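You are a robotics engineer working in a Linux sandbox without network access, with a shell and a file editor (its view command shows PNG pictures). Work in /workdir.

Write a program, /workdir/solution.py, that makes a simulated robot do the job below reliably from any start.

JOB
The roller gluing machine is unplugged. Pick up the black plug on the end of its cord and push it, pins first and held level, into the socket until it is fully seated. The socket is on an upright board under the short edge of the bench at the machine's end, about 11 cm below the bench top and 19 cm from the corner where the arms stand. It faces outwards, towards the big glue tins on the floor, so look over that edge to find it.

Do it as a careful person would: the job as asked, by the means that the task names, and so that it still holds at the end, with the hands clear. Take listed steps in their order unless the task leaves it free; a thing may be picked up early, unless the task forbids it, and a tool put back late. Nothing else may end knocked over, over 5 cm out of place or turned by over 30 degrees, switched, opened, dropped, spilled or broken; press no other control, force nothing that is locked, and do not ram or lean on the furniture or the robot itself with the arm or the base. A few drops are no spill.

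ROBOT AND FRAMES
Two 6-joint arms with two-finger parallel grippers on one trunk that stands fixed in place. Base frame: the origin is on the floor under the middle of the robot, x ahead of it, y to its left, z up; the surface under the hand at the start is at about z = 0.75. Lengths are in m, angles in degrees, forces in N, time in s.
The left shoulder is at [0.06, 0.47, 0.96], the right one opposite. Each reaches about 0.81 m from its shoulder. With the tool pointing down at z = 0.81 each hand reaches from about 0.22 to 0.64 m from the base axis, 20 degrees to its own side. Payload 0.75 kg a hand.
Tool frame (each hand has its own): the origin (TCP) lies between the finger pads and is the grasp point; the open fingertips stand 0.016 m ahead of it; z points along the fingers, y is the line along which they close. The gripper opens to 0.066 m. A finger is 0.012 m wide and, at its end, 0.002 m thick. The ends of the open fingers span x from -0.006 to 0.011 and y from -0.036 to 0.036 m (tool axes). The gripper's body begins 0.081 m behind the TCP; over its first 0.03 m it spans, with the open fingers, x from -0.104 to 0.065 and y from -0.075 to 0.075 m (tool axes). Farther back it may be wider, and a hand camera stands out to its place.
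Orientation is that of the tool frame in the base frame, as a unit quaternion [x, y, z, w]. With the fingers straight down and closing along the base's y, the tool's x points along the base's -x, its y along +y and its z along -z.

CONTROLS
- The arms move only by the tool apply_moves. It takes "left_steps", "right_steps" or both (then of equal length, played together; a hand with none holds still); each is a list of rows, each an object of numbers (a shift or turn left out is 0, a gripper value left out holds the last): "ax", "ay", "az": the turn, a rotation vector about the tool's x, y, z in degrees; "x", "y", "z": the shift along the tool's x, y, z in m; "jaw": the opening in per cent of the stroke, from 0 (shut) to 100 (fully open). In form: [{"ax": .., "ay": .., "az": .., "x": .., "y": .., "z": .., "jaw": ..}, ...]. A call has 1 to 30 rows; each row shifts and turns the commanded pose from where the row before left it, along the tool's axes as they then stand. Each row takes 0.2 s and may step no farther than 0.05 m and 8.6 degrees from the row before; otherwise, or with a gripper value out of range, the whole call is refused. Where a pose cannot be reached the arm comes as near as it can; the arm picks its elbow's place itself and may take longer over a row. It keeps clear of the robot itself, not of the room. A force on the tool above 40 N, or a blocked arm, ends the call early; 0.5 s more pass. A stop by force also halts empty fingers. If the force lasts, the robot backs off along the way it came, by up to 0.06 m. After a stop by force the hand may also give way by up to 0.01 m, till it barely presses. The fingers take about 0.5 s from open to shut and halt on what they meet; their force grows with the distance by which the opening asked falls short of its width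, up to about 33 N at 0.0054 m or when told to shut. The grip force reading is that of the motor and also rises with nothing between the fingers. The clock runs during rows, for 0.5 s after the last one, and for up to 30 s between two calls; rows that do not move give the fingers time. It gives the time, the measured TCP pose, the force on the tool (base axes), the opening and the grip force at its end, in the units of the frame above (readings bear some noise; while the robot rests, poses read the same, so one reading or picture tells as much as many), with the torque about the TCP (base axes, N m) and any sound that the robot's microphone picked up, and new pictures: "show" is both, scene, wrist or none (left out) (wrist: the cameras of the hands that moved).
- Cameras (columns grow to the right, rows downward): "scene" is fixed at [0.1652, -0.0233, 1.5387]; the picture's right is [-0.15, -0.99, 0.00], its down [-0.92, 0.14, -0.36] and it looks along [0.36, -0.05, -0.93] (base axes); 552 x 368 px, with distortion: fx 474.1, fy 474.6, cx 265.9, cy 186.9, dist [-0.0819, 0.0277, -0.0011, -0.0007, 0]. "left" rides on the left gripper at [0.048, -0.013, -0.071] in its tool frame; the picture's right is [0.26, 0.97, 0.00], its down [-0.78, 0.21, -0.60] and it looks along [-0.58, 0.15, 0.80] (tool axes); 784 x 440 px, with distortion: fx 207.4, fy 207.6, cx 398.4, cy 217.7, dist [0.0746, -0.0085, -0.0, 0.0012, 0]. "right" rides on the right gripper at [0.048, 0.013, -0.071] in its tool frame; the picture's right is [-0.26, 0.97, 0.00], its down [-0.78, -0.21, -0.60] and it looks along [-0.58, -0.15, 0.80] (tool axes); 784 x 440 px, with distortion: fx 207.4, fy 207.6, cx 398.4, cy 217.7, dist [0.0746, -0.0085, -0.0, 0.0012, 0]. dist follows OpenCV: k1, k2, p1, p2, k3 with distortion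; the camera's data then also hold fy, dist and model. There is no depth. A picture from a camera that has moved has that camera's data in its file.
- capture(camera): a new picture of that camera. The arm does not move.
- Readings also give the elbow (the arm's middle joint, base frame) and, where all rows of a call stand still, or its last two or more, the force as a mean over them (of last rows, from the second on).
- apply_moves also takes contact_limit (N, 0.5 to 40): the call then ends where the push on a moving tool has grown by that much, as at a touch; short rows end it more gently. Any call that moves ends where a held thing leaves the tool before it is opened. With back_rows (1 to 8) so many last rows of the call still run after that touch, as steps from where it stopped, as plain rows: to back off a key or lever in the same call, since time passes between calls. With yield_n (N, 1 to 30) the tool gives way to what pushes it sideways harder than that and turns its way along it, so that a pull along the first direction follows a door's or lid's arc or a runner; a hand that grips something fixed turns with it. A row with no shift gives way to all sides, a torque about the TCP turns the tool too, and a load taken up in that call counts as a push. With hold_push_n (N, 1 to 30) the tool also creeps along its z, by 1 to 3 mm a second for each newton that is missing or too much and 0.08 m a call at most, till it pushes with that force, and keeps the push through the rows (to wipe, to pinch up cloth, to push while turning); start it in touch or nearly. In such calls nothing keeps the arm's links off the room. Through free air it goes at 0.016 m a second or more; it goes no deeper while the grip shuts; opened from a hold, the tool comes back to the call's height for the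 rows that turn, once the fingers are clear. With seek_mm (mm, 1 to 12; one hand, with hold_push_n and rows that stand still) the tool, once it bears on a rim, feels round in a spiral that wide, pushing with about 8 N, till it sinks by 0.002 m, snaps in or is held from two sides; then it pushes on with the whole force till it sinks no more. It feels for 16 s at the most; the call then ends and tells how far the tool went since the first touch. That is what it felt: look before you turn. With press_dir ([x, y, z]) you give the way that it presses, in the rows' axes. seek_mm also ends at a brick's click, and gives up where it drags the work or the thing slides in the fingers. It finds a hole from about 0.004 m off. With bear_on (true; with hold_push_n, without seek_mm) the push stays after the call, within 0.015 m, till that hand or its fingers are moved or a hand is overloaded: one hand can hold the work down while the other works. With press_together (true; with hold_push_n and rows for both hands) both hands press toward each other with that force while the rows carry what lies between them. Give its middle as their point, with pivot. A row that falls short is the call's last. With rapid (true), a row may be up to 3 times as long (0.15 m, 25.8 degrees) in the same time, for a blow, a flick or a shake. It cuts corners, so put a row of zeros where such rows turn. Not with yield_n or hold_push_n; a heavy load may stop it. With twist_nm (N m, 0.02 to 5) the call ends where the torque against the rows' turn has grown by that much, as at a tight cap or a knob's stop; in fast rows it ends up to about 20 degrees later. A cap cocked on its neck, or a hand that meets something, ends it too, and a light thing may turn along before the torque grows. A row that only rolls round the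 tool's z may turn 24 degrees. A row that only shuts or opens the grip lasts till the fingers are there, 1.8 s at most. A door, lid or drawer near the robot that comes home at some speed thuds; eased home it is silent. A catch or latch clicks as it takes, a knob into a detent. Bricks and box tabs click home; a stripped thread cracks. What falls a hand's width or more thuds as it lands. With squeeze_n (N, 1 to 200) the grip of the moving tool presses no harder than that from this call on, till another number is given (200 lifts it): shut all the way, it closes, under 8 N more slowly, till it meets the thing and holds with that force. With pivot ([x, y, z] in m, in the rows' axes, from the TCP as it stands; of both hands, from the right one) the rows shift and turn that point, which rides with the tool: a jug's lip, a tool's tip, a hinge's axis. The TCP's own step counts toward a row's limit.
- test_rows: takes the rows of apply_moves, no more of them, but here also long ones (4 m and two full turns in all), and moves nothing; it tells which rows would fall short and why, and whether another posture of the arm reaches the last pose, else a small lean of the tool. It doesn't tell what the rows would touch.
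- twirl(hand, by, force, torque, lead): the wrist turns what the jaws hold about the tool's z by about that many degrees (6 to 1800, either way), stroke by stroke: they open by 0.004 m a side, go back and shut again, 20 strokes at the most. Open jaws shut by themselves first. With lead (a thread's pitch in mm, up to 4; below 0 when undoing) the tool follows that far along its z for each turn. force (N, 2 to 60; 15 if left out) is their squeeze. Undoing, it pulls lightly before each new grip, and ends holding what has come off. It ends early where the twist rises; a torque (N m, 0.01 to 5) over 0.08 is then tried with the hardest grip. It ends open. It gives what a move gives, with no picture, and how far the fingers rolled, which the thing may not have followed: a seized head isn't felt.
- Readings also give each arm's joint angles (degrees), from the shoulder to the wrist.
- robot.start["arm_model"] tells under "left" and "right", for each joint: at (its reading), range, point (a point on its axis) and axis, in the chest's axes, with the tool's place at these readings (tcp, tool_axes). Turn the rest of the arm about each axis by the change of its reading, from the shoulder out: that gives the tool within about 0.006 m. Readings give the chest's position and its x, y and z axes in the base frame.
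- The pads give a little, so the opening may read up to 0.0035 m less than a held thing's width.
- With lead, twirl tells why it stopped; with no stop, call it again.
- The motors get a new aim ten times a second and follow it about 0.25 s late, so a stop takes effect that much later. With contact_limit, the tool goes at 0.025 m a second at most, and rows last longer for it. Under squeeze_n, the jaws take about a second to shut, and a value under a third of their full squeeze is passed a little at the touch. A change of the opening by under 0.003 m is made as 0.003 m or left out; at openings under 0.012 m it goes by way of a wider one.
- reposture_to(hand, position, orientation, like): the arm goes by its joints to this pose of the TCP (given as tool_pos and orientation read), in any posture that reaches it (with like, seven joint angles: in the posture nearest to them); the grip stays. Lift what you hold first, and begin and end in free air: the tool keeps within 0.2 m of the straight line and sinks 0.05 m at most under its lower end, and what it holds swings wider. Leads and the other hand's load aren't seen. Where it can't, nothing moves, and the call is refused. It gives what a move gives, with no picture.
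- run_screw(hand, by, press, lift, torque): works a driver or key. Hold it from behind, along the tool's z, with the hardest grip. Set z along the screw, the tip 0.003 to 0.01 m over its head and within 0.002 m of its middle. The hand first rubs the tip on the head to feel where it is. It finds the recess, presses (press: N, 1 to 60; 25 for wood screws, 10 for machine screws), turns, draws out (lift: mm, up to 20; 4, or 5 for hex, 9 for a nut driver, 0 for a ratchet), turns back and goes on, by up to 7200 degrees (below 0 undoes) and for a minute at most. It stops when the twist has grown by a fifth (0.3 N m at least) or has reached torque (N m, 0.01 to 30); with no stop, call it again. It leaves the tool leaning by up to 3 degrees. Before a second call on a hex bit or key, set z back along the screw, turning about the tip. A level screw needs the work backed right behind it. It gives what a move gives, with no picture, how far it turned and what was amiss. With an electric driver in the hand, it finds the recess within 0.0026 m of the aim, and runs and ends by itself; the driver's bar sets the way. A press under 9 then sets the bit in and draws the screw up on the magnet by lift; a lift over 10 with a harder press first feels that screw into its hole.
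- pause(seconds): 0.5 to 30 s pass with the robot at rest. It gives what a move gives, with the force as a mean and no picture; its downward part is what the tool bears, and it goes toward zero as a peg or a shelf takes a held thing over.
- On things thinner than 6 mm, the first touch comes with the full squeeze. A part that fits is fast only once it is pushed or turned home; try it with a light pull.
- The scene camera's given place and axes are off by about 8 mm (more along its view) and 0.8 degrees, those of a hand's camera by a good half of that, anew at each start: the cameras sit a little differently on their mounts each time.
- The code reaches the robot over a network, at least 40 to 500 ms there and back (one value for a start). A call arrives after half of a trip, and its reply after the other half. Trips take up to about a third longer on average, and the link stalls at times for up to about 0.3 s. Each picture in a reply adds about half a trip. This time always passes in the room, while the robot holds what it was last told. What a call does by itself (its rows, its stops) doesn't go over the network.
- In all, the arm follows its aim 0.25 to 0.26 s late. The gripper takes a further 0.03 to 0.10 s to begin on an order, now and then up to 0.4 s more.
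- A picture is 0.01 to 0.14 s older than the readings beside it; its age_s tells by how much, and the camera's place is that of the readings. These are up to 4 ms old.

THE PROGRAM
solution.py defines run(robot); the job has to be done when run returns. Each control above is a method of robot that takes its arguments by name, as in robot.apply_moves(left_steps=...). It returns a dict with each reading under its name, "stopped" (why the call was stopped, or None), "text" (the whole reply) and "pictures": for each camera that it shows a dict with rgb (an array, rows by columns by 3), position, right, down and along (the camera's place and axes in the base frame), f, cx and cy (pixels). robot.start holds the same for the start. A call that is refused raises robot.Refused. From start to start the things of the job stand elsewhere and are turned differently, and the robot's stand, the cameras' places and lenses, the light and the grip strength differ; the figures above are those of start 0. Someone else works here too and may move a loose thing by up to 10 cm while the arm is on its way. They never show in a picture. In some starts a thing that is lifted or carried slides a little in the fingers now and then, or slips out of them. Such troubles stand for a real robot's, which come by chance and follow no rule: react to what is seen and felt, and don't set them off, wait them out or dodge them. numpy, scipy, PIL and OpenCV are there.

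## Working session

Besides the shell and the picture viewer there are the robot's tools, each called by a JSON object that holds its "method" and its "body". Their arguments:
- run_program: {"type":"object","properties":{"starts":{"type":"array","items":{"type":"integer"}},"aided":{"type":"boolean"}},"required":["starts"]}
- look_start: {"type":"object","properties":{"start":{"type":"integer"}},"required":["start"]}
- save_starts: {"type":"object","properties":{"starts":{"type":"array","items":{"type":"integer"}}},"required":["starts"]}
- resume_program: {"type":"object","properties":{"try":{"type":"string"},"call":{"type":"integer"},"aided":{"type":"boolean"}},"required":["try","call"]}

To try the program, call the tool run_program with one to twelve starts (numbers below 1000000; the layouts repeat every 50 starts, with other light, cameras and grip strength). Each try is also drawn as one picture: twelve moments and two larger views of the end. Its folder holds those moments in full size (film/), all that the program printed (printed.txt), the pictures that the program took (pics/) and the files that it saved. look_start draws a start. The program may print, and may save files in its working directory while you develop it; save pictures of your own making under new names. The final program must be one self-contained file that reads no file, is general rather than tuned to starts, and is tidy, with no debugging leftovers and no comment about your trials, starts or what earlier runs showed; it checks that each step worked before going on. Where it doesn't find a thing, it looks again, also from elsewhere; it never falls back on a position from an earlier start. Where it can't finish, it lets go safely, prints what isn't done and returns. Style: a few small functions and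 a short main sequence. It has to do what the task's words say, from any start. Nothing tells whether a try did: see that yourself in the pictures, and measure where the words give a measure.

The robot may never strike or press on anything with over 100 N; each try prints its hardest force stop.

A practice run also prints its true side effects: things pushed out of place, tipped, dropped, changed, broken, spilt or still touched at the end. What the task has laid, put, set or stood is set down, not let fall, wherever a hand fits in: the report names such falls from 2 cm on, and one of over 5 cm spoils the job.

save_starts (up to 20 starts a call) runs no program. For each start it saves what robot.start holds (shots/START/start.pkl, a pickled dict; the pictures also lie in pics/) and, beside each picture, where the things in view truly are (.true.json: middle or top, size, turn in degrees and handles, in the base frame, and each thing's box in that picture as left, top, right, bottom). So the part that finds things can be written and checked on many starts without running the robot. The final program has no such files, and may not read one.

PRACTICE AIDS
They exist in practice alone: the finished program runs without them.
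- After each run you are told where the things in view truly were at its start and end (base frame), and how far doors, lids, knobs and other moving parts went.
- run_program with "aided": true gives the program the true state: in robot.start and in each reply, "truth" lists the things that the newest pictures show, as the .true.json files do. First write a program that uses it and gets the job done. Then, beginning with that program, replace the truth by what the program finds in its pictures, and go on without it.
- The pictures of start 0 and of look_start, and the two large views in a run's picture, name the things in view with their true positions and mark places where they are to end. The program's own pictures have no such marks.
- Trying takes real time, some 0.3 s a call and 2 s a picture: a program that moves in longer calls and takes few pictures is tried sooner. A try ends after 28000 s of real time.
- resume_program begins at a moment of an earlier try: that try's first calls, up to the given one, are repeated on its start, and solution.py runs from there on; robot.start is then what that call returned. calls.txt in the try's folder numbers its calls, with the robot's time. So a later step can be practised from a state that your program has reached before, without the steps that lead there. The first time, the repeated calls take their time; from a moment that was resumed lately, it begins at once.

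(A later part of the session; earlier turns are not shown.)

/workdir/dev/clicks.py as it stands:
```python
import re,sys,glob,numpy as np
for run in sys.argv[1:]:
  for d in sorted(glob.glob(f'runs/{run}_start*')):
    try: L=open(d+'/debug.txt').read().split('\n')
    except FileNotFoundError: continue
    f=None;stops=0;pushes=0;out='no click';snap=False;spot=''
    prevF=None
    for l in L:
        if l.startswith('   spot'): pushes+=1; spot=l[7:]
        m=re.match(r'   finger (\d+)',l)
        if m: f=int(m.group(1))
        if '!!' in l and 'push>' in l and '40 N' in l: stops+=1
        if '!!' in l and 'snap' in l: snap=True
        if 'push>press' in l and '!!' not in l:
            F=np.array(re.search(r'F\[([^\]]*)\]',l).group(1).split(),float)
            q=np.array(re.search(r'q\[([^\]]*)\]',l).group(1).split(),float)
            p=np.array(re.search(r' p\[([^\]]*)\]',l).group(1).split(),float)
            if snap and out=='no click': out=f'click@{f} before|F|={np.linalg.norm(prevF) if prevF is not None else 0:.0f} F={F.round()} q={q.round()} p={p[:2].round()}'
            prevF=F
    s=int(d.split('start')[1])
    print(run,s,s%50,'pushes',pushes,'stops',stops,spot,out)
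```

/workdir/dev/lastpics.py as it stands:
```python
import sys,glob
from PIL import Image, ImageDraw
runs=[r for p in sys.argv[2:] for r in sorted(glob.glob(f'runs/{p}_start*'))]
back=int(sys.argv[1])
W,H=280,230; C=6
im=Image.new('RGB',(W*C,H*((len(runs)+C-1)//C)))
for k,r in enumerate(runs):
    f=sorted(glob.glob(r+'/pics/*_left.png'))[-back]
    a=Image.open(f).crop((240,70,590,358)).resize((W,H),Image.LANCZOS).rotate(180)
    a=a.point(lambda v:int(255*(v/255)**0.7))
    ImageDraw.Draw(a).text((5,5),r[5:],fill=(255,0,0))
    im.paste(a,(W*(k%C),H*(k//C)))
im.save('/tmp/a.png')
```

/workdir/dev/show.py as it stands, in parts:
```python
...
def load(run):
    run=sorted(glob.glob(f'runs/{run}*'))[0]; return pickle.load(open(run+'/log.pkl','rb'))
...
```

{"method": "run_program", "body": {"starts": [620,670,720,770,669,719,651,654,659,639]}}

```text
start 620: the program ran to its end; ended at 148 s after 93 calls; force stops 0; side effects: none; picture: runs/077_start620/film.png
truly, at the start (base frame, m): roller gluing machine plug middle [0.31, -0.077, 0.769], turned -84.0 degrees; socket middle [0.43, -0.002, 0.64], turned -180.0 degrees; wooden mallet middle [0.694, -0.316, 0.804], turned 151.0 degrees; white work tray middle [0.565, -0.385, 0.765], turned 90.0 degrees; tangle of rubber bands middle [0.659, -0.285, 0.769], turned 105.0 degrees; tangle of rubber bands middle [0.637, -0.204, 0.769], turned 105.0 degrees; glue pot lid middle [0.72, -0.409, 0.834], turned 90.0 degrees; tangle of rubber bands middle [0.615, -0.12, 0.769], turned 105.0 degrees; rubber band tin middle [0.666, -0.195, 0.769], turned 105.0 degrees; tangle of rubber bands middle [0.717, -0.269, 0.769], turned 105.0 degrees; tangle of rubber bands middle [0.695, -0.187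, 0.769], turned 105.0 degrees; yellow glue pot middle [0.72, -0.409, 0.793], turned 90.0 degrees; yellow pull ring middle [0.671, -0.459, 0.752], turned 98.0 degrees; roller gluing machine cord middle [0.501, -0.002, 0.67]; tangle of rubber bands middle [0.673, -0.105, 0.769], turned 105.0 degrees; batch card middle [0.552, -0.57, 0.759], turned 99.0 degrees
truly, at the end (base frame, m): roller gluing machine plug middle [0.43, 0.012, 0.64], turned 0.0 degrees; socket middle [0.43, -0.002, 0.64], turned -180.0 degrees; roller gluing machine cord middle [0.56, 0.024, 0.665]; tangle of rubber bands middle [0.615, -0.12, 0.769], turned 105.0 degrees; white work tray middle [0.565, -0.385, 0.765], turned 90.0 degrees; batch card middle [0.552, -0.57, 0.759], turned 99.0 degrees; glued block of batch cards middle [0.548, -0.575, 0.755], turned 92.0 degrees; tangle of rubber bands middle [0.673, -0.105, 0.769], turned 105.0 degrees; wooden mallet middle [0.694, -0.316, 0.804], turned 151.0 degrees; rubber stamp middle [0.545, -0.7, 0.79], turned 90.0 degrees; tangle of rubber bands middle [0.637, -0.204, 0.769], turned 105.0 degrees; rubber band tin middle [0.666, -0.195, 0.769], turned 105.0 degrees; yellow pull ring middle [0.671, -0.459, 0.752], turned 98.0 degrees; glue pot lid middle [0.72, -0.409, 0.834], turned 90.0 degrees; tangle of rubber bands middle [0.659, -0.285, 0.769], turned 105.0 degrees; tangle of rubber bands middle [0.695, -0.187, 0.769], turned 105.0 degrees
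The plug is seated in the socket.

start 670: the program ran to its end; ended at 150 s after 90 calls; force stops 0; side effects: none; picture: runs/077_start670/film.png
truly, at the start (base frame, m): roller gluing machine plug middle [0.31, -0.077, 0.769], turned -84.0 degrees; socket middle [0.43, -0.002, 0.64], turned -180.0 degrees; wooden mallet middle [0.694, -0.316, 0.804], turned 151.0 degrees; roller gluing machine cord middle [0.501, -0.002, 0.67]; tangle of rubber bands middle [0.615, -0.12, 0.769], turned 105.0 degrees; tangle of rubber bands middle [0.637, -0.204, 0.769], turned 105.0 degrees; tangle of rubber bands middle [0.673, -0.105, 0.769], turned 105.0 degrees; white work tray middle [0.565, -0.385, 0.765], turned 90.0 degrees; rubber band tin middle [0.666, -0.195, 0.769], turned 105.0 degrees
truly, at the end (base frame, m): roller gluing machine plug middle [0.43, 0.012, 0.64], turned -1.0 degrees; socket middle [0.43, -0.002, 0.64], turned -180.0 degrees; roller gluing machine cord middle [0.559, 0.021, 0.655]; tangle of rubber bands middle [0.615, -0.12, 0.769], turned 105.0 degrees; white work tray middle [0.565, -0.385, 0.765], turned 90.0 degrees; batch card middle [0.552, -0.57, 0.759], turned 99.0 degrees; glued block of batch cards middle [0.548, -0.575, 0.755], turned 92.0 degrees; tangle of rubber bands middle [0.673, -0.105, 0.769], turned 105.0 degrees; wooden mallet middle [0.694, -0.316, 0.804], turned 151.0 degrees; rubber stamp middle [0.545, -0.7, 0.79], turned 90.0 degrees; tangle of rubber bands middle [0.637, -0.204, 0.769], turned 105.0 degrees; rubber band tin middle [0.666, -0.195, 0.769], turned 105.0 degrees; yellow pull ring middle [0.671, -0.459, 0.752], turned 98.0 degrees; glue pot lid middle [0.72, -0.409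, 0.834], turned 90.0 degrees; tangle of rubber bands middle [0.659, -0.285, 0.769], turned 105.0 degrees; tangle of rubber bands middle [0.695, -0.187, 0.769], turned 105.0 degrees
The plug is seated in the socket.

start 720: the program ran to its end; ended at 161 s after 81 calls; force stops 0; side effects: none; picture: runs/077_start720/film.png
truly, at the start (base frame, m): roller gluing machine plug middle [0.31, -0.077, 0.769], turned -84.0 degrees; socket middle [0.43, -0.002, 0.64], turned -180.0 degrees; wooden mallet middle [0.695, -0.316, 0.804], turned 151.0 degrees; roller gluing machine cord middle [0.501, -0.002, 0.67]; tangle of rubber bands middle [0.615, -0.12, 0.769], turned 105.0 degrees; tangle of rubber bands middle [0.637, -0.203, 0.769], turned 105.0 degrees; white work tray middle [0.565, -0.385, 0.765], turned 90.0 degrees; tangle of rubber bands middle [0.659, -0.284, 0.769], turned 105.0 degrees; rubber band tin middle [0.666, -0.194, 0.769], turned 105.0 degrees; tangle of rubber bands middle [0.673, -0.105, 0.769], turned 105.0 degrees; tangle of rubber bands middle [0.695, -0.187, 0.769], turned 105.0 degrees; tangle of rubber bands middle [0.717, -0.269, 0.769], turned 105.0 degrees
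truly, at the end (base frame, m): roller gluing machine plug middle [0.43, 0.012, 0.64], turned 0.0 degrees; socket middle [0.43, -0.002, 0.64], turned -180.0 degrees; roller gluing machine cord middle [0.558, 0.024, 0.677]; tangle of rubber bands middle [0.615, -0.12, 0.769], turned 105.0 degrees; white work tray middle [0.565, -0.385, 0.765], turned 90.0 degrees; batch card middle [0.552, -0.57, 0.759], turned 99.0 degrees; glued block of batch cards middle [0.548, -0.575, 0.755], turned 92.0 degrees; tangle of rubber bands middle [0.673, -0.105, 0.769], turned 105.0 degrees; wooden mallet middle [0.695, -0.316, 0.804], turned 151.0 degrees; rubber stamp middle [0.545, -0.7, 0.79], turned 90.0 degrees; tangle of rubber bands middle [0.637, -0.203, 0.769], turned 105.0 degrees; rubber band tin middle [0.666, -0.194, 0.769], turned 105.0 degrees; yellow pull ring middle [0.672, -0.459, 0.752], turned 98.0 degrees; glue pot lid middle [0.72, -0.408, 0.834], turned 90.0 degrees; tangle of rubber bands middle [0.659, -0.284, 0.769], turned 105.0 degrees; tangle of rubber bands middle [0.695, -0.187, 0.769], turned 105.0 degrees
The plug is seated in the socket.

start 770: the program ran to its end; ended at 143 s after 80 calls; force stops 0; side effects: none; picture: runs/077_start770/film.png
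truly, at the start (base frame, m): roller gluing machine plug middle [0.31, -0.077, 0.769], turned -84.0 degrees; socket middle [0.43, -0.002, 0.64], turned -180.0 degrees; wooden mallet middle [0.695, -0.316, 0.804], turned 151.0 degrees; white work tray middle [0.565, -0.385, 0.765], turned 90.0 degrees; tangle of rubber bands middle [0.615, -0.12, 0.769], turned 105.0 degrees; tangle of rubber bands middle [0.637, -0.203, 0.769], turned 105.0 degrees; roller gluing machine cord middle [0.501, -0.002, 0.67]; tangle of rubber bands middle [0.659, -0.284, 0.769], turned 105.0 degrees; rubber band tin middle [0.666, -0.194, 0.769], turned 105.0 degrees; tangle of rubber bands middle [0.673, -0.105, 0.769], turned 105.0 degrees
truly, at the end (base frame, m): roller gluing machine plug middle [0.43, 0.012, 0.64], turned 0.0 degrees; socket middle [0.43, -0.002, 0.64], turned -180.0 degrees; roller gluing machine cord middle [0.556, 0.023, 0.679]; tangle of rubber bands middle [0.615, -0.12, 0.769], turned 105.0 degrees; white work tray middle [0.565, -0.385, 0.765], turned 90.0 degrees; batch card middle [0.552, -0.57, 0.759], turned 99.0 degrees; glued block of batch cards middle [0.548, -0.575, 0.755], turned 92.0 degrees; tangle of rubber bands middle [0.673, -0.105, 0.769], turned 105.0 degrees; wooden mallet middle [0.695, -0.316, 0.804], turned 151.0 degrees; rubber stamp middle [0.545, -0.7, 0.79], turned 90.0 degrees; tangle of rubber bands middle [0.637, -0.203, 0.769], turned 105.0 degrees; rubber band tin middle [0.666, -0.194, 0.769], turned 105.0 degrees; yellow pull ring middle [0.672, -0.459, 0.752], turned 98.0 degrees; glue pot lid middle [0.72, -0.408, 0.834], turned 90.0 degrees; tangle of rubber bands middle [0.695, -0.187, 0.769], turned 105.0 degrees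; tangle of rubber bands middle [0.659, -0.284, 0.769], turned 105.0 degrees
The plug is seated in the socket.

start 669: the program ran to its end; ended at 125 s after 80 calls; force stops 0; side effects: none; picture: runs/077_start669/film.png
truly, at the start (base frame, m): roller gluing machine plug middle [0.42, -0.109, 0.771], turned -99.0 degrees; socket middle [0.48, -0.002, 0.64], turned -180.0 degrees; wooden mallet middle [0.744, -0.316, 0.804], turned 151.0 degrees; white work tray middle [0.615, -0.385, 0.765], turned 90.0 degrees; tangle of rubber bands middle [0.687, -0.204, 0.769], turned 105.0 degrees; tangle of rubber bands middle [0.665, -0.12, 0.769], turned 105.0 degrees; tangle of rubber bands middle [0.709, -0.285, 0.769], turned 105.0 degrees; rubber band tin middle [0.716, -0.195, 0.769], turned 105.0 degrees; roller gluing machine cord middle [0.569, -0.004, 0.665]; tangle of rubber bands middle [0.745, -0.187, 0.769], turned 105.0 degrees; tangle of rubber bands middle [0.723, -0.105, 0.769], turned 105.0 degrees; tangle of rubber bands middle [0.767, -0.269, 0.769], turned 105.0 degrees; glue pot lid middle [0.77, -0.409, 0.834], turned 90.0 degrees; batch card middle [0.602, -0.57, 0.759], turned 99.0 degrees; yellow glue pot middle [0.77, -0.409, 0.793], turned 90.0 degrees; yellow pull ring middle [0.721, -0.459, 0.752], turned 98.0 degrees
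truly, at the end (base frame, m): roller gluing machine plug middle [0.48, 0.012, 0.64], turned 0.0 degrees; socket middle [0.48, -0.002, 0.64], turned -180.0 degrees; roller gluing machine cord middle [0.606, 0.016, 0.702]; tangle of rubber bands middle [0.723, -0.105, 0.769], turned 105.0 degrees; white work tray middle [0.615, -0.385, 0.765], turned 90.0 degrees; batch card middle [0.602, -0.57, 0.759], turned 99.0 degrees; glued block of batch cards middle [0.598, -0.575, 0.755], turned 92.0 degrees; wooden mallet middle [0.744, -0.316, 0.804], turned 151.0 degrees; rubber band tin middle [0.716, -0.195, 0.769], turned 105.0 degrees; rubber stamp middle [0.595, -0.7, 0.79], turned 90.0 degrees
The plug is seated in the socket.

start 719: the program ran to its end; ended at 195 s after 111 calls; force stops 0; side effects: none; picture: runs/077_start719/film.png
truly, at the start (base frame, m): roller gluing machine plug middle [0.42, -0.109, 0.771], turned -99.0 degrees; socket middle [0.48, -0.002, 0.64], turned -180.0 degrees; wooden mallet middle [0.744, -0.316, 0.804], turned 151.0 degrees; tangle of rubber bands middle [0.665, -0.12, 0.769], turned 105.0 degrees; tangle of rubber bands middle [0.687, -0.204, 0.769], turned 105.0 degrees; white work tray middle [0.615, -0.385, 0.765], turned 90.0 degrees; rubber band tin middle [0.716, -0.195, 0.769], turned 105.0 degrees; tangle of rubber bands middle [0.709, -0.285, 0.769], turned 105.0 degrees; tangle of rubber bands middle [0.723, -0.105, 0.769], turned 105.0 degrees; tangle of rubber bands middle [0.745, -0.187, 0.769], turned 105.0 degrees; roller gluing machine cord middle [0.569, -0.004, 0.665]; tangle of rubber bands middle [0.767, -0.269, 0.769], turned 105.0 degrees; glue pot lid middle [0.77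, -0.409, 0.834], turned 90.0 degrees
truly, at the end (base frame, m): roller gluing machine plug middle [0.48, 0.012, 0.64], turned 0.0 degrees; socket middle [0.48, -0.002, 0.64], turned -180.0 degrees; roller gluing machine cord middle [0.603, 0.017, 0.702]; tangle of rubber bands middle [0.665, -0.12, 0.769], turned 105.0 degrees; tangle of rubber bands middle [0.723, -0.105, 0.769], turned 105.0 degrees; white work tray middle [0.615, -0.385, 0.765], turned 90.0 degrees; batch card middle [0.602, -0.57, 0.759], turned 99.0 degrees; glued block of batch cards middle [0.598, -0.575, 0.755], turned 92.0 degrees; tangle of rubber bands middle [0.687, -0.204, 0.769], turned 105.0 degrees; wooden mallet middle [0.744, -0.316, 0.804], turned 151.0 degrees; rubber band tin middle [0.716, -0.195, 0.769], turned 105.0 degrees; rubber stamp middle [0.595, -0.7, 0.79], turned 90.0 degrees; tangle of rubber bands middle [0.745, -0.187, 0.769], turned 105.0 degrees
Once more: the plug was not lifted.
The plug is seated in the socket.

start 651: the program ran to its end; ended at 165 s after 82 calls; force stops 0; side effects: none; picture: runs/077_start651/film.png
truly, at the start (base frame, m): roller gluing machine plug middle [0.493, -0.085, 0.771], turned -123.0 degrees; socket middle [0.48, -0.002, 0.64], turned -180.0 degrees; wooden mallet middle [0.744, -0.316, 0.804], turned 151.0 degrees; tangle of rubber bands middle [0.665, -0.12, 0.769], turned 105.0 degrees; tangle of rubber bands middle [0.687, -0.204, 0.769], turned 105.0 degrees; white work tray middle [0.615, -0.385, 0.765], turned 90.0 degrees; rubber band tin middle [0.716, -0.195, 0.769], turned 105.0 degrees; tangle of rubber bands middle [0.709, -0.285, 0.769], turned 105.0 degrees; tangle of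 rubber bands middle [0.723, -0.105, 0.769], turned 105.0 degrees; tangle of rubber bands middle [0.745, -0.187, 0.769], turned 105.0 degrees
truly, at the end (base frame, m): roller gluing machine plug middle [0.48, 0.012, 0.64], turned 0.0 degrees; socket middle [0.48, -0.002, 0.64], turned -180.0 degrees; roller gluing machine cord middle [0.658, 0.014, 0.627]; tangle of rubber bands middle [0.665, -0.12, 0.769], turned 105.0 degrees; tangle of rubber bands middle [0.723, -0.105, 0.769], turned 105.0 degrees; white work tray middle [0.615, -0.385, 0.765], turned 90.0 degrees; batch card middle [0.602, -0.57, 0.759], turned 99.0 degrees; glued block of batch cards middle [0.598, -0.575, 0.755], turned 92.0 degrees; tangle of rubber bands middle [0.687, -0.204, 0.769], turned 105.0 degrees; wooden mallet middle [0.744, -0.316, 0.804], turned 151.0 degrees; rubber band tin middle [0.716, -0.195, 0.769], turned 105.0 degrees; rubber stamp middle [0.595, -0.7, 0.79], turned 90.0 degrees
The plug is seated in the socket.

start 654: the program ran to its end; ended at 135 s after 95 calls; force stops 1, the hardest at 40 N; side effects: none; picture: runs/077_start654/film.png
truly, at the start (base frame, m): roller gluing machine plug middle [0.511, -0.056, 0.771], turned -125.0 degrees; socket middle [0.48, 0.048, 0.64], turned -180.0 degrees; wooden mallet middle [0.744, -0.266, 0.804], turned 151.0 degrees; tangle of rubber bands middle [0.665, -0.07, 0.769], turned 105.0 degrees
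truly, at the end (base frame, m): roller gluing machine plug middle [0.48, 0.062, 0.64], turned 0.0 degrees; socket middle [0.48, 0.048, 0.64], turned -180.0 degrees; roller gluing machine cord middle [0.669, 0.06, 0.623]; tangle of rubber bands middle [0.665, -0.07, 0.769], turned 105.0 degrees; tangle of rubber bands middle [0.723, -0.055, 0.769], turned 105.0 degrees; batch card middle [0.602, -0.52, 0.759], turned 99.0 degrees; glued block of batch cards middle [0.598, -0.525, 0.755], turned 92.0 degrees; white work tray middle [0.615, -0.335, 0.765], turned 90.0 degrees; rubber stamp middle [0.595, -0.65, 0.79], turned 90.0 degrees; tangle of rubber bands middle [0.687, -0.154, 0.769], turned 105.0 degrees; rubber band tin middle [0.716, -0.145, 0.769], turned 105.0 degrees; wooden mallet middle [0.744, -0.266, 0.804], turned 151.0 degrees
The plug is seated in the socket.

start 659: the program ran to its end; ended at 206 s after 109 calls; force stops 0; side effects: none; picture: runs/077_start659/film.png
truly, at the start (base frame, m): roller gluing machine plug middle [0.523, -0.135, 0.771], turned -85.0 degrees; socket middle [0.53, -0.052, 0.64], turned -180.0 degrees; wooden mallet middle [0.795, -0.366, 0.804], turned 151.0 degrees
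truly, at the end (base frame, m): roller gluing machine plug middle [0.53, -0.038, 0.64], turned 2.0 degrees; socket middle [0.53, -0.052, 0.64], turned -180.0 degrees; roller gluing machine cord middle [0.664, -0.028, 0.689]; white work tray middle [0.665, -0.435, 0.765], turned 90.0 degrees; rubber band tin middle [0.766, -0.244, 0.769], turned 105.0 degrees; wooden mallet middle [0.795, -0.366, 0.804], turned 151.0 degrees; batch card middle [0.652, -0.62, 0.759], turned 99.0 degrees; glued block of batch cards middle [0.648, -0.625, 0.755], turned 92.0 degrees
The plug is seated in the socket.

start 639: the program ran to its end; ended at 588 s after 375 calls; force stops 0; side effects: none; picture: runs/077_start639/film.png
truly, at the start (base frame, m): roller gluing machine plug middle [0.328, -0.098, 0.771], turned -141.0 degrees; socket middle [0.43, -0.002, 0.64], turned -180.0 degrees; wooden mallet middle [0.694, -0.316, 0.804], turned 151.0 degrees; roller gluing machine cord middle [0.519, 0.006, 0.648]; tangle of rubber bands middle [0.615, -0.12, 0.769], turned 105.0 degrees; tangle of rubber bands middle [0.637, -0.204, 0.769], turned 105.0 degrees; white work tray middle [0.565, -0.385, 0.765], turned 90.0 degrees
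truly, at the end (base frame, m): roller gluing machine plug middle [0.43, 0.012, 0.64], turned -1.0 degrees; socket middle [0.43, -0.002, 0.64], turned -180.0 degrees; roller gluing machine cord middle [0.57, 0.017, 0.64]; tangle of rubber bands middle [0.615, -0.12, 0.769], turned 105.0 degrees; white work tray middle [0.565, -0.385, 0.765], turned 90.0 degrees; batch card middle [0.552, -0.57, 0.759], turned 99.0 degrees; glued block of batch cards middle [0.548, -0.575, 0.755], turned 92.0 degrees; tangle of rubber bands middle [0.673, -0.105, 0.769], turned 105.0 degrees; wooden mallet middle [0.694, -0.316, 0.804], turned 151.0 degrees; tangle of rubber bands middle [0.637, -0.204, 0.769], turned 105.0 degrees; rubber band tin middle [0.666, -0.195, 0.769], turned 105.0 degrees; yellow pull ring middle [0.671, -0.459, 0.752], turned 98.0 degrees; glue pot lid middle [0.72, -0.409, 0.834], turned 90.0 degrees; tangle of rubber bands middle [0.695, -0.187, 0.769], turned 105.0 degrees; tangle of rubber bands middle [0.659, -0.285, 0.769], turned 105.0 degrees; tally sheet middle [0.687, -0.557, 0.764], its own corners [[0.772, -0.627, 0.763], [0.781, -0.5, 0.764], [0.602, -0.487, 0.764], [0.593, -0.615, 0.763]], 100% lying open
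Once more: the plug left the right hand.
Once more: the pins did not go into the holes.
The plug is seated in the socket.
```

```bash
cd /workdir && python dev/clicks.py 077 | cut -c1-70; grep -c 'cord True' runs/077*/debug.txt | tr '\n' ' '; python dev/lastpics.py 1 077; tail -2 dev/lastpics.py
```

```text
077 620 20 pushes 1 stops 0  [ 0. -0.] click@20 before|F|=31 F=[-4. 30
077 639 39 pushes 1 stops 0  [ 0. -0.] click@20 before|F|=30 F=[-8. 32
077 651 1 pushes 1 stops 0  [ 0. -0.] click@20 before|F|=30 F=[-7. 27.
077 654 4 pushes 1 stops 0  [ 0. -0.] click@20 before|F|=35 F=[-9. 28.
077 659 9 pushes 2 stops 0  [-4.  -8.7] click@26 before|F|=33 F=[-18. 
077 669 19 pushes 1 stops 0  [ 0. -0.] click@20 before|F|=33 F=[-6. 29
077 670 20 pushes 1 stops 0  [ 0. -0.] click@20 before|F|=29 F=[-2. 30
077 719 19 pushes 1 stops 0  [-0. -0.] click@20 before|F|=32 F=[-8. 29
077 720 20 pushes 1 stops 0  [ 0. -0.] click@20 before|F|=29 F=[-6. 34
077 770 20 pushes 1 stops 0  [ 0. -0.] click@20 before|F|=33 F=[-4. 30
runs/077_start620/debug.txt:0 runs/077_start639/debug.txt:0 runs/077_start651/debug.txt:0 runs/077_start654/debug.txt:0 runs/077_start659/debug.txt:0 runs/077_start669/debug.txt:0 runs/077_start670/debug.txt:0 runs/077_start719/debug.txt:0 runs/077_start720/debug.txt:0 runs/077_start770/debug.txt:0     im.paste(a,(W*(k%C),H*(k//C)))
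im.save('/tmp/a.png')
```

View /tmp/a.png

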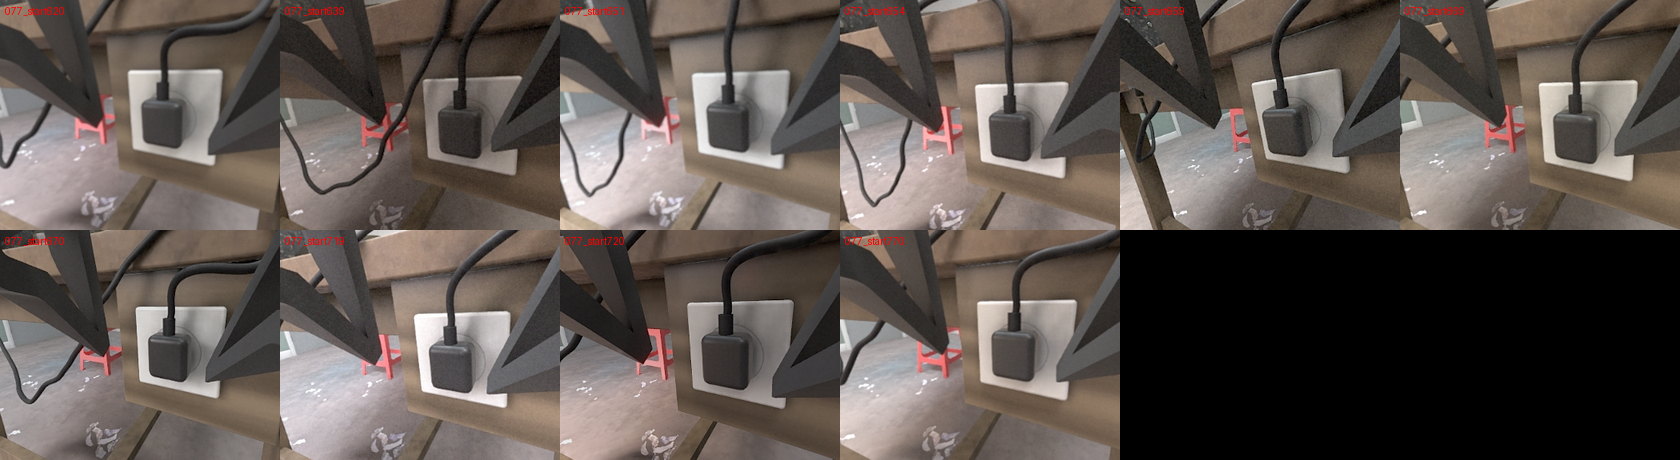

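```bash
cd /workdir && grep -E 'held \[|TROUBLE|!!|^grip|  tips|  force' runs/077_start639/debug.txt | sed -E 's/ +/ /g' | cut -c1-100 | head -75 | paste - - | cut -c1-200; grep '!!' runs/077_start654/debug.txt | cut -c1-150
```

```text
grip lean -0 side -0 flip -1 [ 61.8 28.4 112.1 -47.5 25.1 157.8] [ 48.3 38.3 77.8 0. 63.9 123.2] Tru	grip lean -0 side -0 flip -1 [ 54.6 34.1 94.3 -1.3 50.3 105.6] [ 48.3 38.3 77.8 0. 63.9 123.2] True
 !! 18 fetch_and_start>fetch>pick_up>go>reach>lead_to>drive stopped in row 5 (right hand): the held 	TROUBLE the plug left the right hand
grip lean 45 side -0 flip -1 [ 40.3 33. 107.3 56.9 44.3 61.8] [32.2 35.2 98.2 61.4 50.3 64.1] True	 held [-0.9 0.2 -1.1 0.1 -7.1 0.7]
 held [-0.4 0.8 -1.7 1.4 -6.9 1.1]	 tips [ 15.2 -39.2 54.7 2. 0.6 1.9] 
 tips [ 3. -15.6 30.3 1.1 0.7 1.1] 	 tips [ 1.8 -3.6 14.8 0.5 0.7 0.6] 
 tips [-0.8 1.6 9.1 0.4 0.7 0.5] 	 tips [-0.6 0.5 6.2 0.4 0.3 0.5] 
 tips [-1.8 2.3 3.9 0.4 0.3 0.5] 	 tips [-0.7 1.8 2.2 0.3 0.3 0.3] 
 tips [-2.6 1.8 -0.3 0.7 0.6 0.5] 	 tips [-3.9 1.2 2.1 0.6 0.7 0.6] 
 tips [-1.1 0.4 2.1 0.5 0.5 0.8] 	 tips [-2.8 2.4 -0.4 0.6 0.7 0.8] 
 tips [-1.2 0.3 2.5 0.5 0.7 0.7] 	 tips [-1.4 1.5 0.2 0.6 0.3 0.8] 
 force 3	 tips [-3.9 2. -0.6 0.9 0.8 1.1] 
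 force 5	 tips [-1.4 0.6 -2. 1.3 0.4 0.8] 
 force 7	 tips [-1.3 0.8 -2. 1.9 0.1 0.7] 
 tips [ -1.2 -41.7 58.6 0.7 -0.5 0.8] 	 tips [ 0.8 -12.3 32.6 0.5 -0. 0.6] 
 tips [-0.2 -1.9 16.5 -0.2 0.1 0.2] 	 tips [-1.2 2.2 10.5 0.1 -0.1 0.4] 
 tips [-1.1 1. 6.5 0.1 -0.1 0.3] 	 tips [-1.6 0.4 4.3 0.5 0.5 0.1] 
 tips [-1.6 1.2 2.3 0.5 0.5 0.2] 	 tips [-1.7 1.2 2.2 0.5 0.6 0.3] 
 tips [ 0.2 -0.3 1.6 0.4 -0.1 0.3] 	 tips [-1.3 0.4 -0.8 0.2 0.6 0.4] 
 force 3	 tips [-1.3 0.2 -1.4 0.4 0.4 0.5] 
 force 5	 tips [-1.1 0.4 -1.7 0.6 0.7 0.3] 
 force 7	 tips [-0.6 1.3 -3. 1.7 0.6 0.3] 
 tips [ -1. -42.5 58.4 -2.4 -1. 0.4] 	 tips [ 1.6 -13.2 31.3 -0.2 -0.2 0.2] 
 tips [-0.1 -2.3 16.1 -0.5 0.9 -0.2] 	 tips [-1.5 1.9 10. 0.1 0.5 0.2] 
 tips [-1.2 2.9 7.4 0.6 0.3 0.2] 	 tips [-2.2 1.6 3.7 0.6 0.7 0.4] 
 tips [-1.2 1.8 3.8 0.6 0.2 0.5] 	 tips [-1.2 1.8 3.9 0.7 0.3 0.5] 
 tips [ 0.2 1.8 2.7 0.6 -0.1 0.5] 	 tips [-0.2 3.3 1.4 0.6 0.2 0.5] 
 tips [-3.8 2.6 2.3 1.1 1. 0.9] 	 tips [0.5 2.1 4.2 1.2 0.4 0.9] 
 tips [-0.9 1.7 2.5 1. 0.3 1. ] 	 force 3
 tips [-1.8 0.8 -1. 1. 0.3 0.6] 	 force 5
 tips [-0.4 0.5 -2.1 1.8 0.6 0.1] 	 force 7
 tips [-0.7 1. -2.5 2.1 0.5 0. ] 	 tips [ -2.7 -42.2 58.7 1. -0.3 0.8] 
 tips [ 2.5 -12.4 29.2 1.1 -0.7 0.2] 	 tips [ 1.6 -4.2 16.9 0. 0.3 -0. ] 
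 tips [-1.8 1.5 10.5 0.3 0.4 0.2] 	 tips [-2.5 1.3 7.1 0.4 0.4 0.2] 
 tips [-3. 2.7 4.8 0.5 0.5 0.1] 	 tips [-2.1 2.3 3.5 0.4 0.1 0.4] 
 tips [-4.4 2.1 1.3 0.5 0.5 0.4] 	 tips [-3.6 1.7 1.9 0.6 0.4 0.3] 
 tips [-2.3 1.5 2.5 0.5 0.7 0.2] 	 tips [-0.6 0.6 2.6 0.4 0.2 0.4] 
 tips [-1.3 1.4 -0.7 0.3 0.2 0.4] 	 force 3
 tips [-1.9 0.9 -2. 0.2 0.8 0.3] 	
  !! 16 fetch_and_start>fetch>pick_up>carry_low>reach>lead_to>drive stopped in row 2 (right hand): the force on the tool passed its limit at 40 N (the
  !! 90 press_home>push>press>drive None snap []
```

```bash
cd /workdir && grep -E '^  c[0-9]+ .*start_pins|  tips|TROUBLE' runs/077_start639/debug.txt | sed -E 's/fetch_and_start>start_pins>//; s/>reach>lead_to//; s/ +/ /g; s/\{.*//' | cut -c1-150 | head -62; python - <<'E'
import pickle
S=pickle.load(open('/workdir/shots/620/start.pkl','rb')); print(S['arm_model']['left']['range'])
E
```

```text
TROUBLE the plug left the right hand
 c62 reach>lead_to left p[396.8 -49.6 888.7] q[ 46.5 38. 85.9 83.1 34.8 105.7] lag[ 0.2 -2.2 -0.3 1.3 0. -0.9] w9.6 F[-0.3 0.3 -8.6] 
 c63 reach>lead_to left p[457.2 77.1 899.3] q[ 39.4 23.9 101.1 55.2 18.2 -72.3] lag[ 0.1 -1.8 0.3 0.5 -0.3 -0.8] w9.6 F[ 15.5 -11.1 -6.7] 
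 c65 bring>go left p[448.6 80.9 743.6] q[ 39.7 43.5 98.4 80.9 15. -99.4] lag[ 0.3 0.7 -0.6 0.8 -0.2 -0.7] w9.5 F[-10.2 8.8 8.4] 
 c66 approach>bring>go left p[449.7 110.7 724. ] q[ 36. 44.8 102.6 100.2 18.4 -122.6] lag[ 0.1 0.8 0.6 2.1 0.5 -2. ] w9.5 F[ 2.9 -2.5 2.9] 
 tips [ 15.2 -39.2 54.7 2. 0.6 1.9] 
 c68 approach>bring>go left p[437.3 88. 699.4] q[ 39.4 49.3 100.7 114.8 17.9 -134.8] lag[ 0.4 0.9 -0.7 1.3 0.1 -0.9] w9.5 F[-7.9 8.4 9.8] 
 tips [ 3. -15.6 30.3 1.1 0.7 1.1] 
 c70 approach>bring>go left p[434.5 72.7 687.5] q[ 41.3 52. 98.1 120.4 17.4 -138.5] lag[ 0.4 0.9 -0.5 1.9 0.1 -1.6] w9.5 F[-7.6 9.2 9.6] 
 tips [ 1.8 -3.6 14.8 0.5 0.7 0.6] 
 c72 line_up>go left p[432.2 66.8 682.1] q[ 42.2 53. 97.2 123. 16.9 -140.2] lag[ 0.6 0.8 -0.4 2.4 0.1 -1.8] w9.5 F[-8.6 10. 10. ] 
 tips [-0.8 1.6 9.1 0.4 0.7 0.5] 
 c74 line_up>go left p[432.2 63.6 682.8] q[ 42.6 53.1 96.7 122.5 16.4 -139.3] lag[ 0.7 0.7 -0.5 2.5 -0.1 -2. ] w9.5 F[-8.8 10.5 9.1] 
 tips [-0.6 0.5 6.2 0.4 0.3 0.5] 
 c76 line_up>go left p[430.8 61.2 681. ] q[ 42.9 53.4 96.4 122.8 16.3 -139.3] lag[ 0.3 0.7 -0.7 -0.6 -0. 0.5] w9.5 F[-7.4 10.4 11.7] 
 tips [-1.8 2.3 3.9 0.4 0.3 0.5] 
 c78 line_up>go left p[432. 59.3 681.9] q[ 43. 53.5 95.9 122. 16.1 -138.5] lag[ 0.4 0.6 -0.4 1. 0.1 -0.8] w9.5 F[-8.6 10.6 8.9] 
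 tips [-0.7 1.8 2.2 0.3 0.3 0.3] 
 c80 line_up>go left p[430.4 56.6 682.2] q[ 43.4 53.5 95.6 121.2 15.7 -137.2] lag[ 0.2 0.6 -0.6 1. 0.3 -1.2] w9.5 F[-8.7 11.5 8.3] 
 tips [-2.6 1.8 -0.3 0.7 0.6 0.5] 
 c82 line_up>go left p[429.3 59.4 682.1] q[ 43.2 53.2 96.3 121.5 15.9 -137.8] lag[-0.1 -1.7 0. -0.3 0.4 0.5] w9.5 F[ 8.8 -11.6 -15. ] 
 tips [-3.9 1.2 2.1 0.6 0.7 0.6] 
 c84 line_up>go left p[431.7 60.2 683.2] q[ 42.8 53.2 96.1 120.7 16.2 -137.1] lag[ 0.2 0.8 -0.8 1. 0.1 -0.5] w9.5 F[-8.3 7.8 11.1] 
 tips [-1.1 0.4 2.1 0.5 0.5 0.8] 
 c86 line_up>go left p[431. 56.9 682.8] q[ 43.2 53.5 95.7 121.5 16.1 -137.3] lag[ 0.2 0.9 -0.9 -0.9 0.1 0.7] w9.5 F[-7.5 10. 9.7] 
 tips [-2.8 2.4 -0.4 0.6 0.7 0.8] 
 c88 line_up>go left p[432.9 59.3 684. ] q[ 42.7 53.2 95.6 118.3 16. -134.8] lag[ 0.3 -1.7 0.3 1.9 0.2 -1.5] w9.5 F[ 8.9 -9.7 -16.2] 
 tips [-1.2 0.3 2.5 0.5 0.7 0.7] 
 c90 line_up>go left p[431.6 57.4 683. ] q[ 43.1 53.4 95.5 119.7 15.9 -135.8] lag[ 0.3 0.9 -1. -0.7 -0.1 0.7] w9.5 F[-6.5 10. 10.3] 
 tips [-1.4 1.5 0.2 0.6 0.3 0.8] 
 c92 slide_in>urge>press left p[430.2 56. 682.5] q[ 43.2 53.5 95.3 117.9 15.8 -134.1] lag[ 0.4 0.5 -0.6 1.9 0.4 -1.9] w9.5 F[-7.5 9.7 7.1] 
 tips [-3.9 2. -0.6 0.9 0.8 1.1] 
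 c94 slide_in>urge>press left p[432. 54.3 684.3] q[ 43.2 53.5 94.8 116.8 15.8 -133.4] lag[ 0.6 0.5 -0.7 1.4 0.5 -0.9] w9.5 F[-7.5 10.5 8.6] 
 tips [-1.4 0.6 -2. 1.3 0.4 0.8] 
 c96 slide_in>urge>press left p[432.1 53.8 684.7] q[ 43. 53.6 94.7 115.7 16.3 -132.8] lag[ 1. 0.8 -0.7 1.5 1.1 -1.1] w9.5 F[-7.2 12.3 10. ] 
 tips [-1.3 0.8 -2. 1.9 0.1 0.7] 
 c98 go left p[431.6 70.1 685.7] q[ 41.2 52.3 97.2 113.2 17.8 -132. ] lag[ 0. -1.6 0.5 2.3 0.8 -2.1] w9.5 F[ 8.3 -10.5 -14.7] 
 c99 approach>bring>go left p[431.4 116.4 723.8] q[ 36. 43.7 108.2 116.4 22.3 -139.6] lag[-0.1 -1.7 0.4 0.3 0.6 -0.3] w9.5 F[ 10.4 -8.5 -12.9] 
 tips [ -1.2 -41.7 58.6 0.7 -0.5 0.8] 
 c101 approach>bring>go left p[433.8 90.9 695.7] q[ 38.5 50. 102.1 120.6 22. -142.3] lag[ 0.4 1. -1.1 -0.1 -0.2 0.4] w9.5 F[-9.3 9. 9.8] 
 tips [ 0.8 -12.3 32.6 0.5 -0. 0.6] 
 c103 approach>bring>go left p[432.7 73.7 685.2] q[ 40.4 52.7 98.7 122.1 20.9 -142.3] lag[ 0.3 0.8 -0.8 0.6 -0. -0.4] w9.5 F[-8.5 10.8 9.9] 
 tips [-0.2 -1.9 16.5 -0.2 0.1 0.2] 
 c105 line_up>go left p[431.7 67.4 681.4] q[ 41.3 53.5 97.4 121.8 19.8 -141. ] lag[ 0.3 0.7 -0.7 0.5 0.1 -0.7] w9.5 F[-10.4 10.8 9.9] 
 tips [-1.2 2.2 10.5 0.1 -0.1 0.4] 
 c107 line_up>go left p[432.1 63.4 682.9] q[ 41.6 53.5 96.7 120.7 19.3 -139.6] lag[ 0.4 0.7 -0.7 0.7 -0.1 -0.8] w9.5 F[-9.3 9.5 9.5] 
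 tips [-1.1 1. 6.5 0.1 -0.1 0.3] 
 c109 line_up>go left p[431.8 60.9 683.8] q[ 41.9 53.5 96.4 120.4 19.1 -139.5] lag[ 0.4 0.7 -0.8 0.3 0. -0. ] w9.5 F[-9.2 10.9 9.4] 
 tips [-1.6 0.4 4.3 0.5 0.5 0.1] 
 c111 line_up>go left p[431.7 58.9 683.2] q[ 42. 53.7 96. 119.7 19. -138.6] lag[ 0.3 0.8 -0.6 0.4 0.1 -0.2] w9.5 F[-8.2 11.3 9.2] 
 tips [-1.6 1.2 2.3 0.5 0.5 0.2] 
 c113 line_up>go left p[431.7 58.9 683.2] q[ 42. 53.7 96. 119.7 19. -138.6] lag[ 0.3 0.8 -0.7 0.3 0.1 0.1] w9.5 F[-8.9 10.9 10.5] 
 tips [-1.7 1.2 2.2 0.5 0.6 0.3] 
 c115 line_up>go left p[432.7 58.9 683.9] q[ 42. 53.7 95.9 119.4 18.8 -138. ] lag[ 0.3 -1.7 -0.6 0.6 0.3 -0.5] w9.5 F[ 1.3 -0.2 -10.5] 
 tips [ 0.2 -0.3 1.6 0.4 -0.1 0.3] 
 c117 line_up>go left p[432.4 56.2 683.8] q[ 42.2 53.9 95.5 119.4 18.8 -138. ] lag[ 0.4 0.8 -0.6 1.1 0.4 -0.8] w9.5 F[-8.4 10.7 10.6] 
 tips [-1.3 0.4 -0.8 0.2 0.6 0.4] 
 c119 slide_in>urge>press left p[432.5 55.4 684.2] q[ 42.3 53.9 95.2 118.1 18.6 -136.6] lag[ 0.7 0.5 -0.5 1.7 0.4 -1.4] w9.5 F[-9.2 12.6 8.8] 
 tips [-1.3 0.2 -1.4 0.4 0.4 0.5] 
 c121 slide_in>urge>press left p[432.8 54.8 684.2] q[ 42.2 54. 94.9 117.1 18.6 -136.1] lag[ 0.9 0.4 -0.6 1.1 0.5 -0.8] w9.5 F[-8.9 14.2 9.2] 
 tips [-1.1 0.4 -1.7 0.6 0.7 0.3] 
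 c123 slide_in>urge>press left p[433.2 52.8 684. ] q[ 42.3 54.2 94.4 116. 18.7 -135.4] lag[ 1. 0.2 -0.4 1.2 0.8 -0.9] w9.5 F[-7.6 12.6 9.3] 
[[-175.0, 175.0], [-104.0, 70.0], [0.0, 0.0], [2.0, 178.0], [-175.0, 175.0], [-105.0, 126.0], [-175.0, 175.0]]
```

```bash
cd /workdir && cat dev/ladders.py | head -30; python dev/ladders.py 077 | cut -c1-220
```

```text
import re, sys, glob, numpy as np
def nums(s): return [float(x) for x in re.findall(r'-?\d+\.?\d*', s)]
for run in sys.argv[1:]:
  for d in sorted(glob.glob(f'runs/{run}_start*')):
    try: L = open(d+'/debug.txt').read().split('\n')
    except: continue
    seqs=[]; cur=None; last=None; q=None; sock=None
    for i,l in enumerate(L):
        if 'find_socket' in l and ' socket ' in l and sock is None: sock=nums(l.split(' at ')[1].split(']')[0])
        if ' left p[' in l: q=nums(l.split(' q[')[1].split(']')[0])
        if l.startswith('   force'):
            f=nums(l)[0]
            if f==3: cur=dict(q=q, s=[('0',last)]); seqs.append(cur)
            pend=f
        elif l.startswith('   tips ['):
            last=nums(l.split(']')[0])
            if cur is not None and pend is not None: cur['s'].append((pend,last)); cur['q1']=q; pend=None
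    for c in seqs:
        print(d[5:].replace('_start',':'), f"x{sock[0]:.0f},{sock[1]:.0f} j4 {c['q'][3]:.0f} j5 {c['q'][4]:.0f}>{c.get('q1',c['q'])[4]:.0f}|", ' '.join(f"{t[2]:.1f}/{t[3]:.0f}" for f,t in c['s']))
077:620 x417,15 j4 121 j5 21>25| -0.3/0 -1.6/1 -2.3/2 -4.6/2 -7.9/-1 -10.1/-1
077:639 x452,13 j4 118 j5 16>16| 0.2/1 -0.6/1 -2.0/1 -2.0/2
077:639 x452,13 j4 118 j5 19>19| -0.8/0 -1.4/0 -1.7/1 -3.0/2
077:639 x452,13 j4 104 j5 16>17| 2.5/1 -1.0/1 -2.1/2 -2.5/2
077:639 x452,13 j4 110 j5 21>21| -0.7/0 -2.0/0 -2.1/0 -2.9/1
077:639 x452,13 j4 114 j5 21>21| 0.2/0 -1.7/0 -2.1/0 -2.3/0
077:639 x452,13 j4 120 j5 18>18| -0.5/0 -1.5/0 -1.8/1 -2.5/2
077:639 x452,13 j4 121 j5 19>19| -0.6/-0 -1.4/-0 -2.2/1 -2.7/1
077:639 x452,13 j4 123 j5 21>22| 0.1/-0 -0.8/0 -2.9/0 -4.3/2 -6.7/0 -7.4/0 -9.3/0
077:651 x465,6 j4 88 j5 16>14| -3.9/-0 -5.3/-1 -6.5/-1 -7.3/-1 -7.7/-0 -8.3/-0 -9.6/0
077:654 x478,61 j4 118 j5 17>18| 0.8/0 -0.6/0 -0.4/0 -4.8/1 -6.7/1 -7.9/0 -10.0/0
077:659 x500,-57 j4 66 j5 3>3| -0.9/-0 -2.3/-0 -4.0/0 -4.4/-0 -6.2/-1 -8.2/-1 -10.1/-1
077:669 x477,0 j4 93 j5 20>22| 0.5/0 -1.1/0 -2.4/2 -4.9/3 -6.6/1 -7.7/1 -10.0/0
077:670 x418,11 j4 118 j5 18>22| -1.2/0 -1.1/0 -1.1/1 -3.9/3 -5.7/0 -6.1/0 -7.6/0 -9.7/0
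077:719 x478,-1 j4 80 j5 23>25| 0.3/-0 -1.6/0 -2.5/1 -5.2/2 -7.0/1 -8.5/0 -10.4/0
077:720 x416,14 j4 131 j5 20>25| -0.8/1 -2.6/2 -5.8/2 -7.1/1 -7.9/1 -10.0/0
077:770 x417,14 j4 130 j5 21>22| -1.7/0 -3.1/1 -5.8/0 -7.6/0 -10.2/0
```

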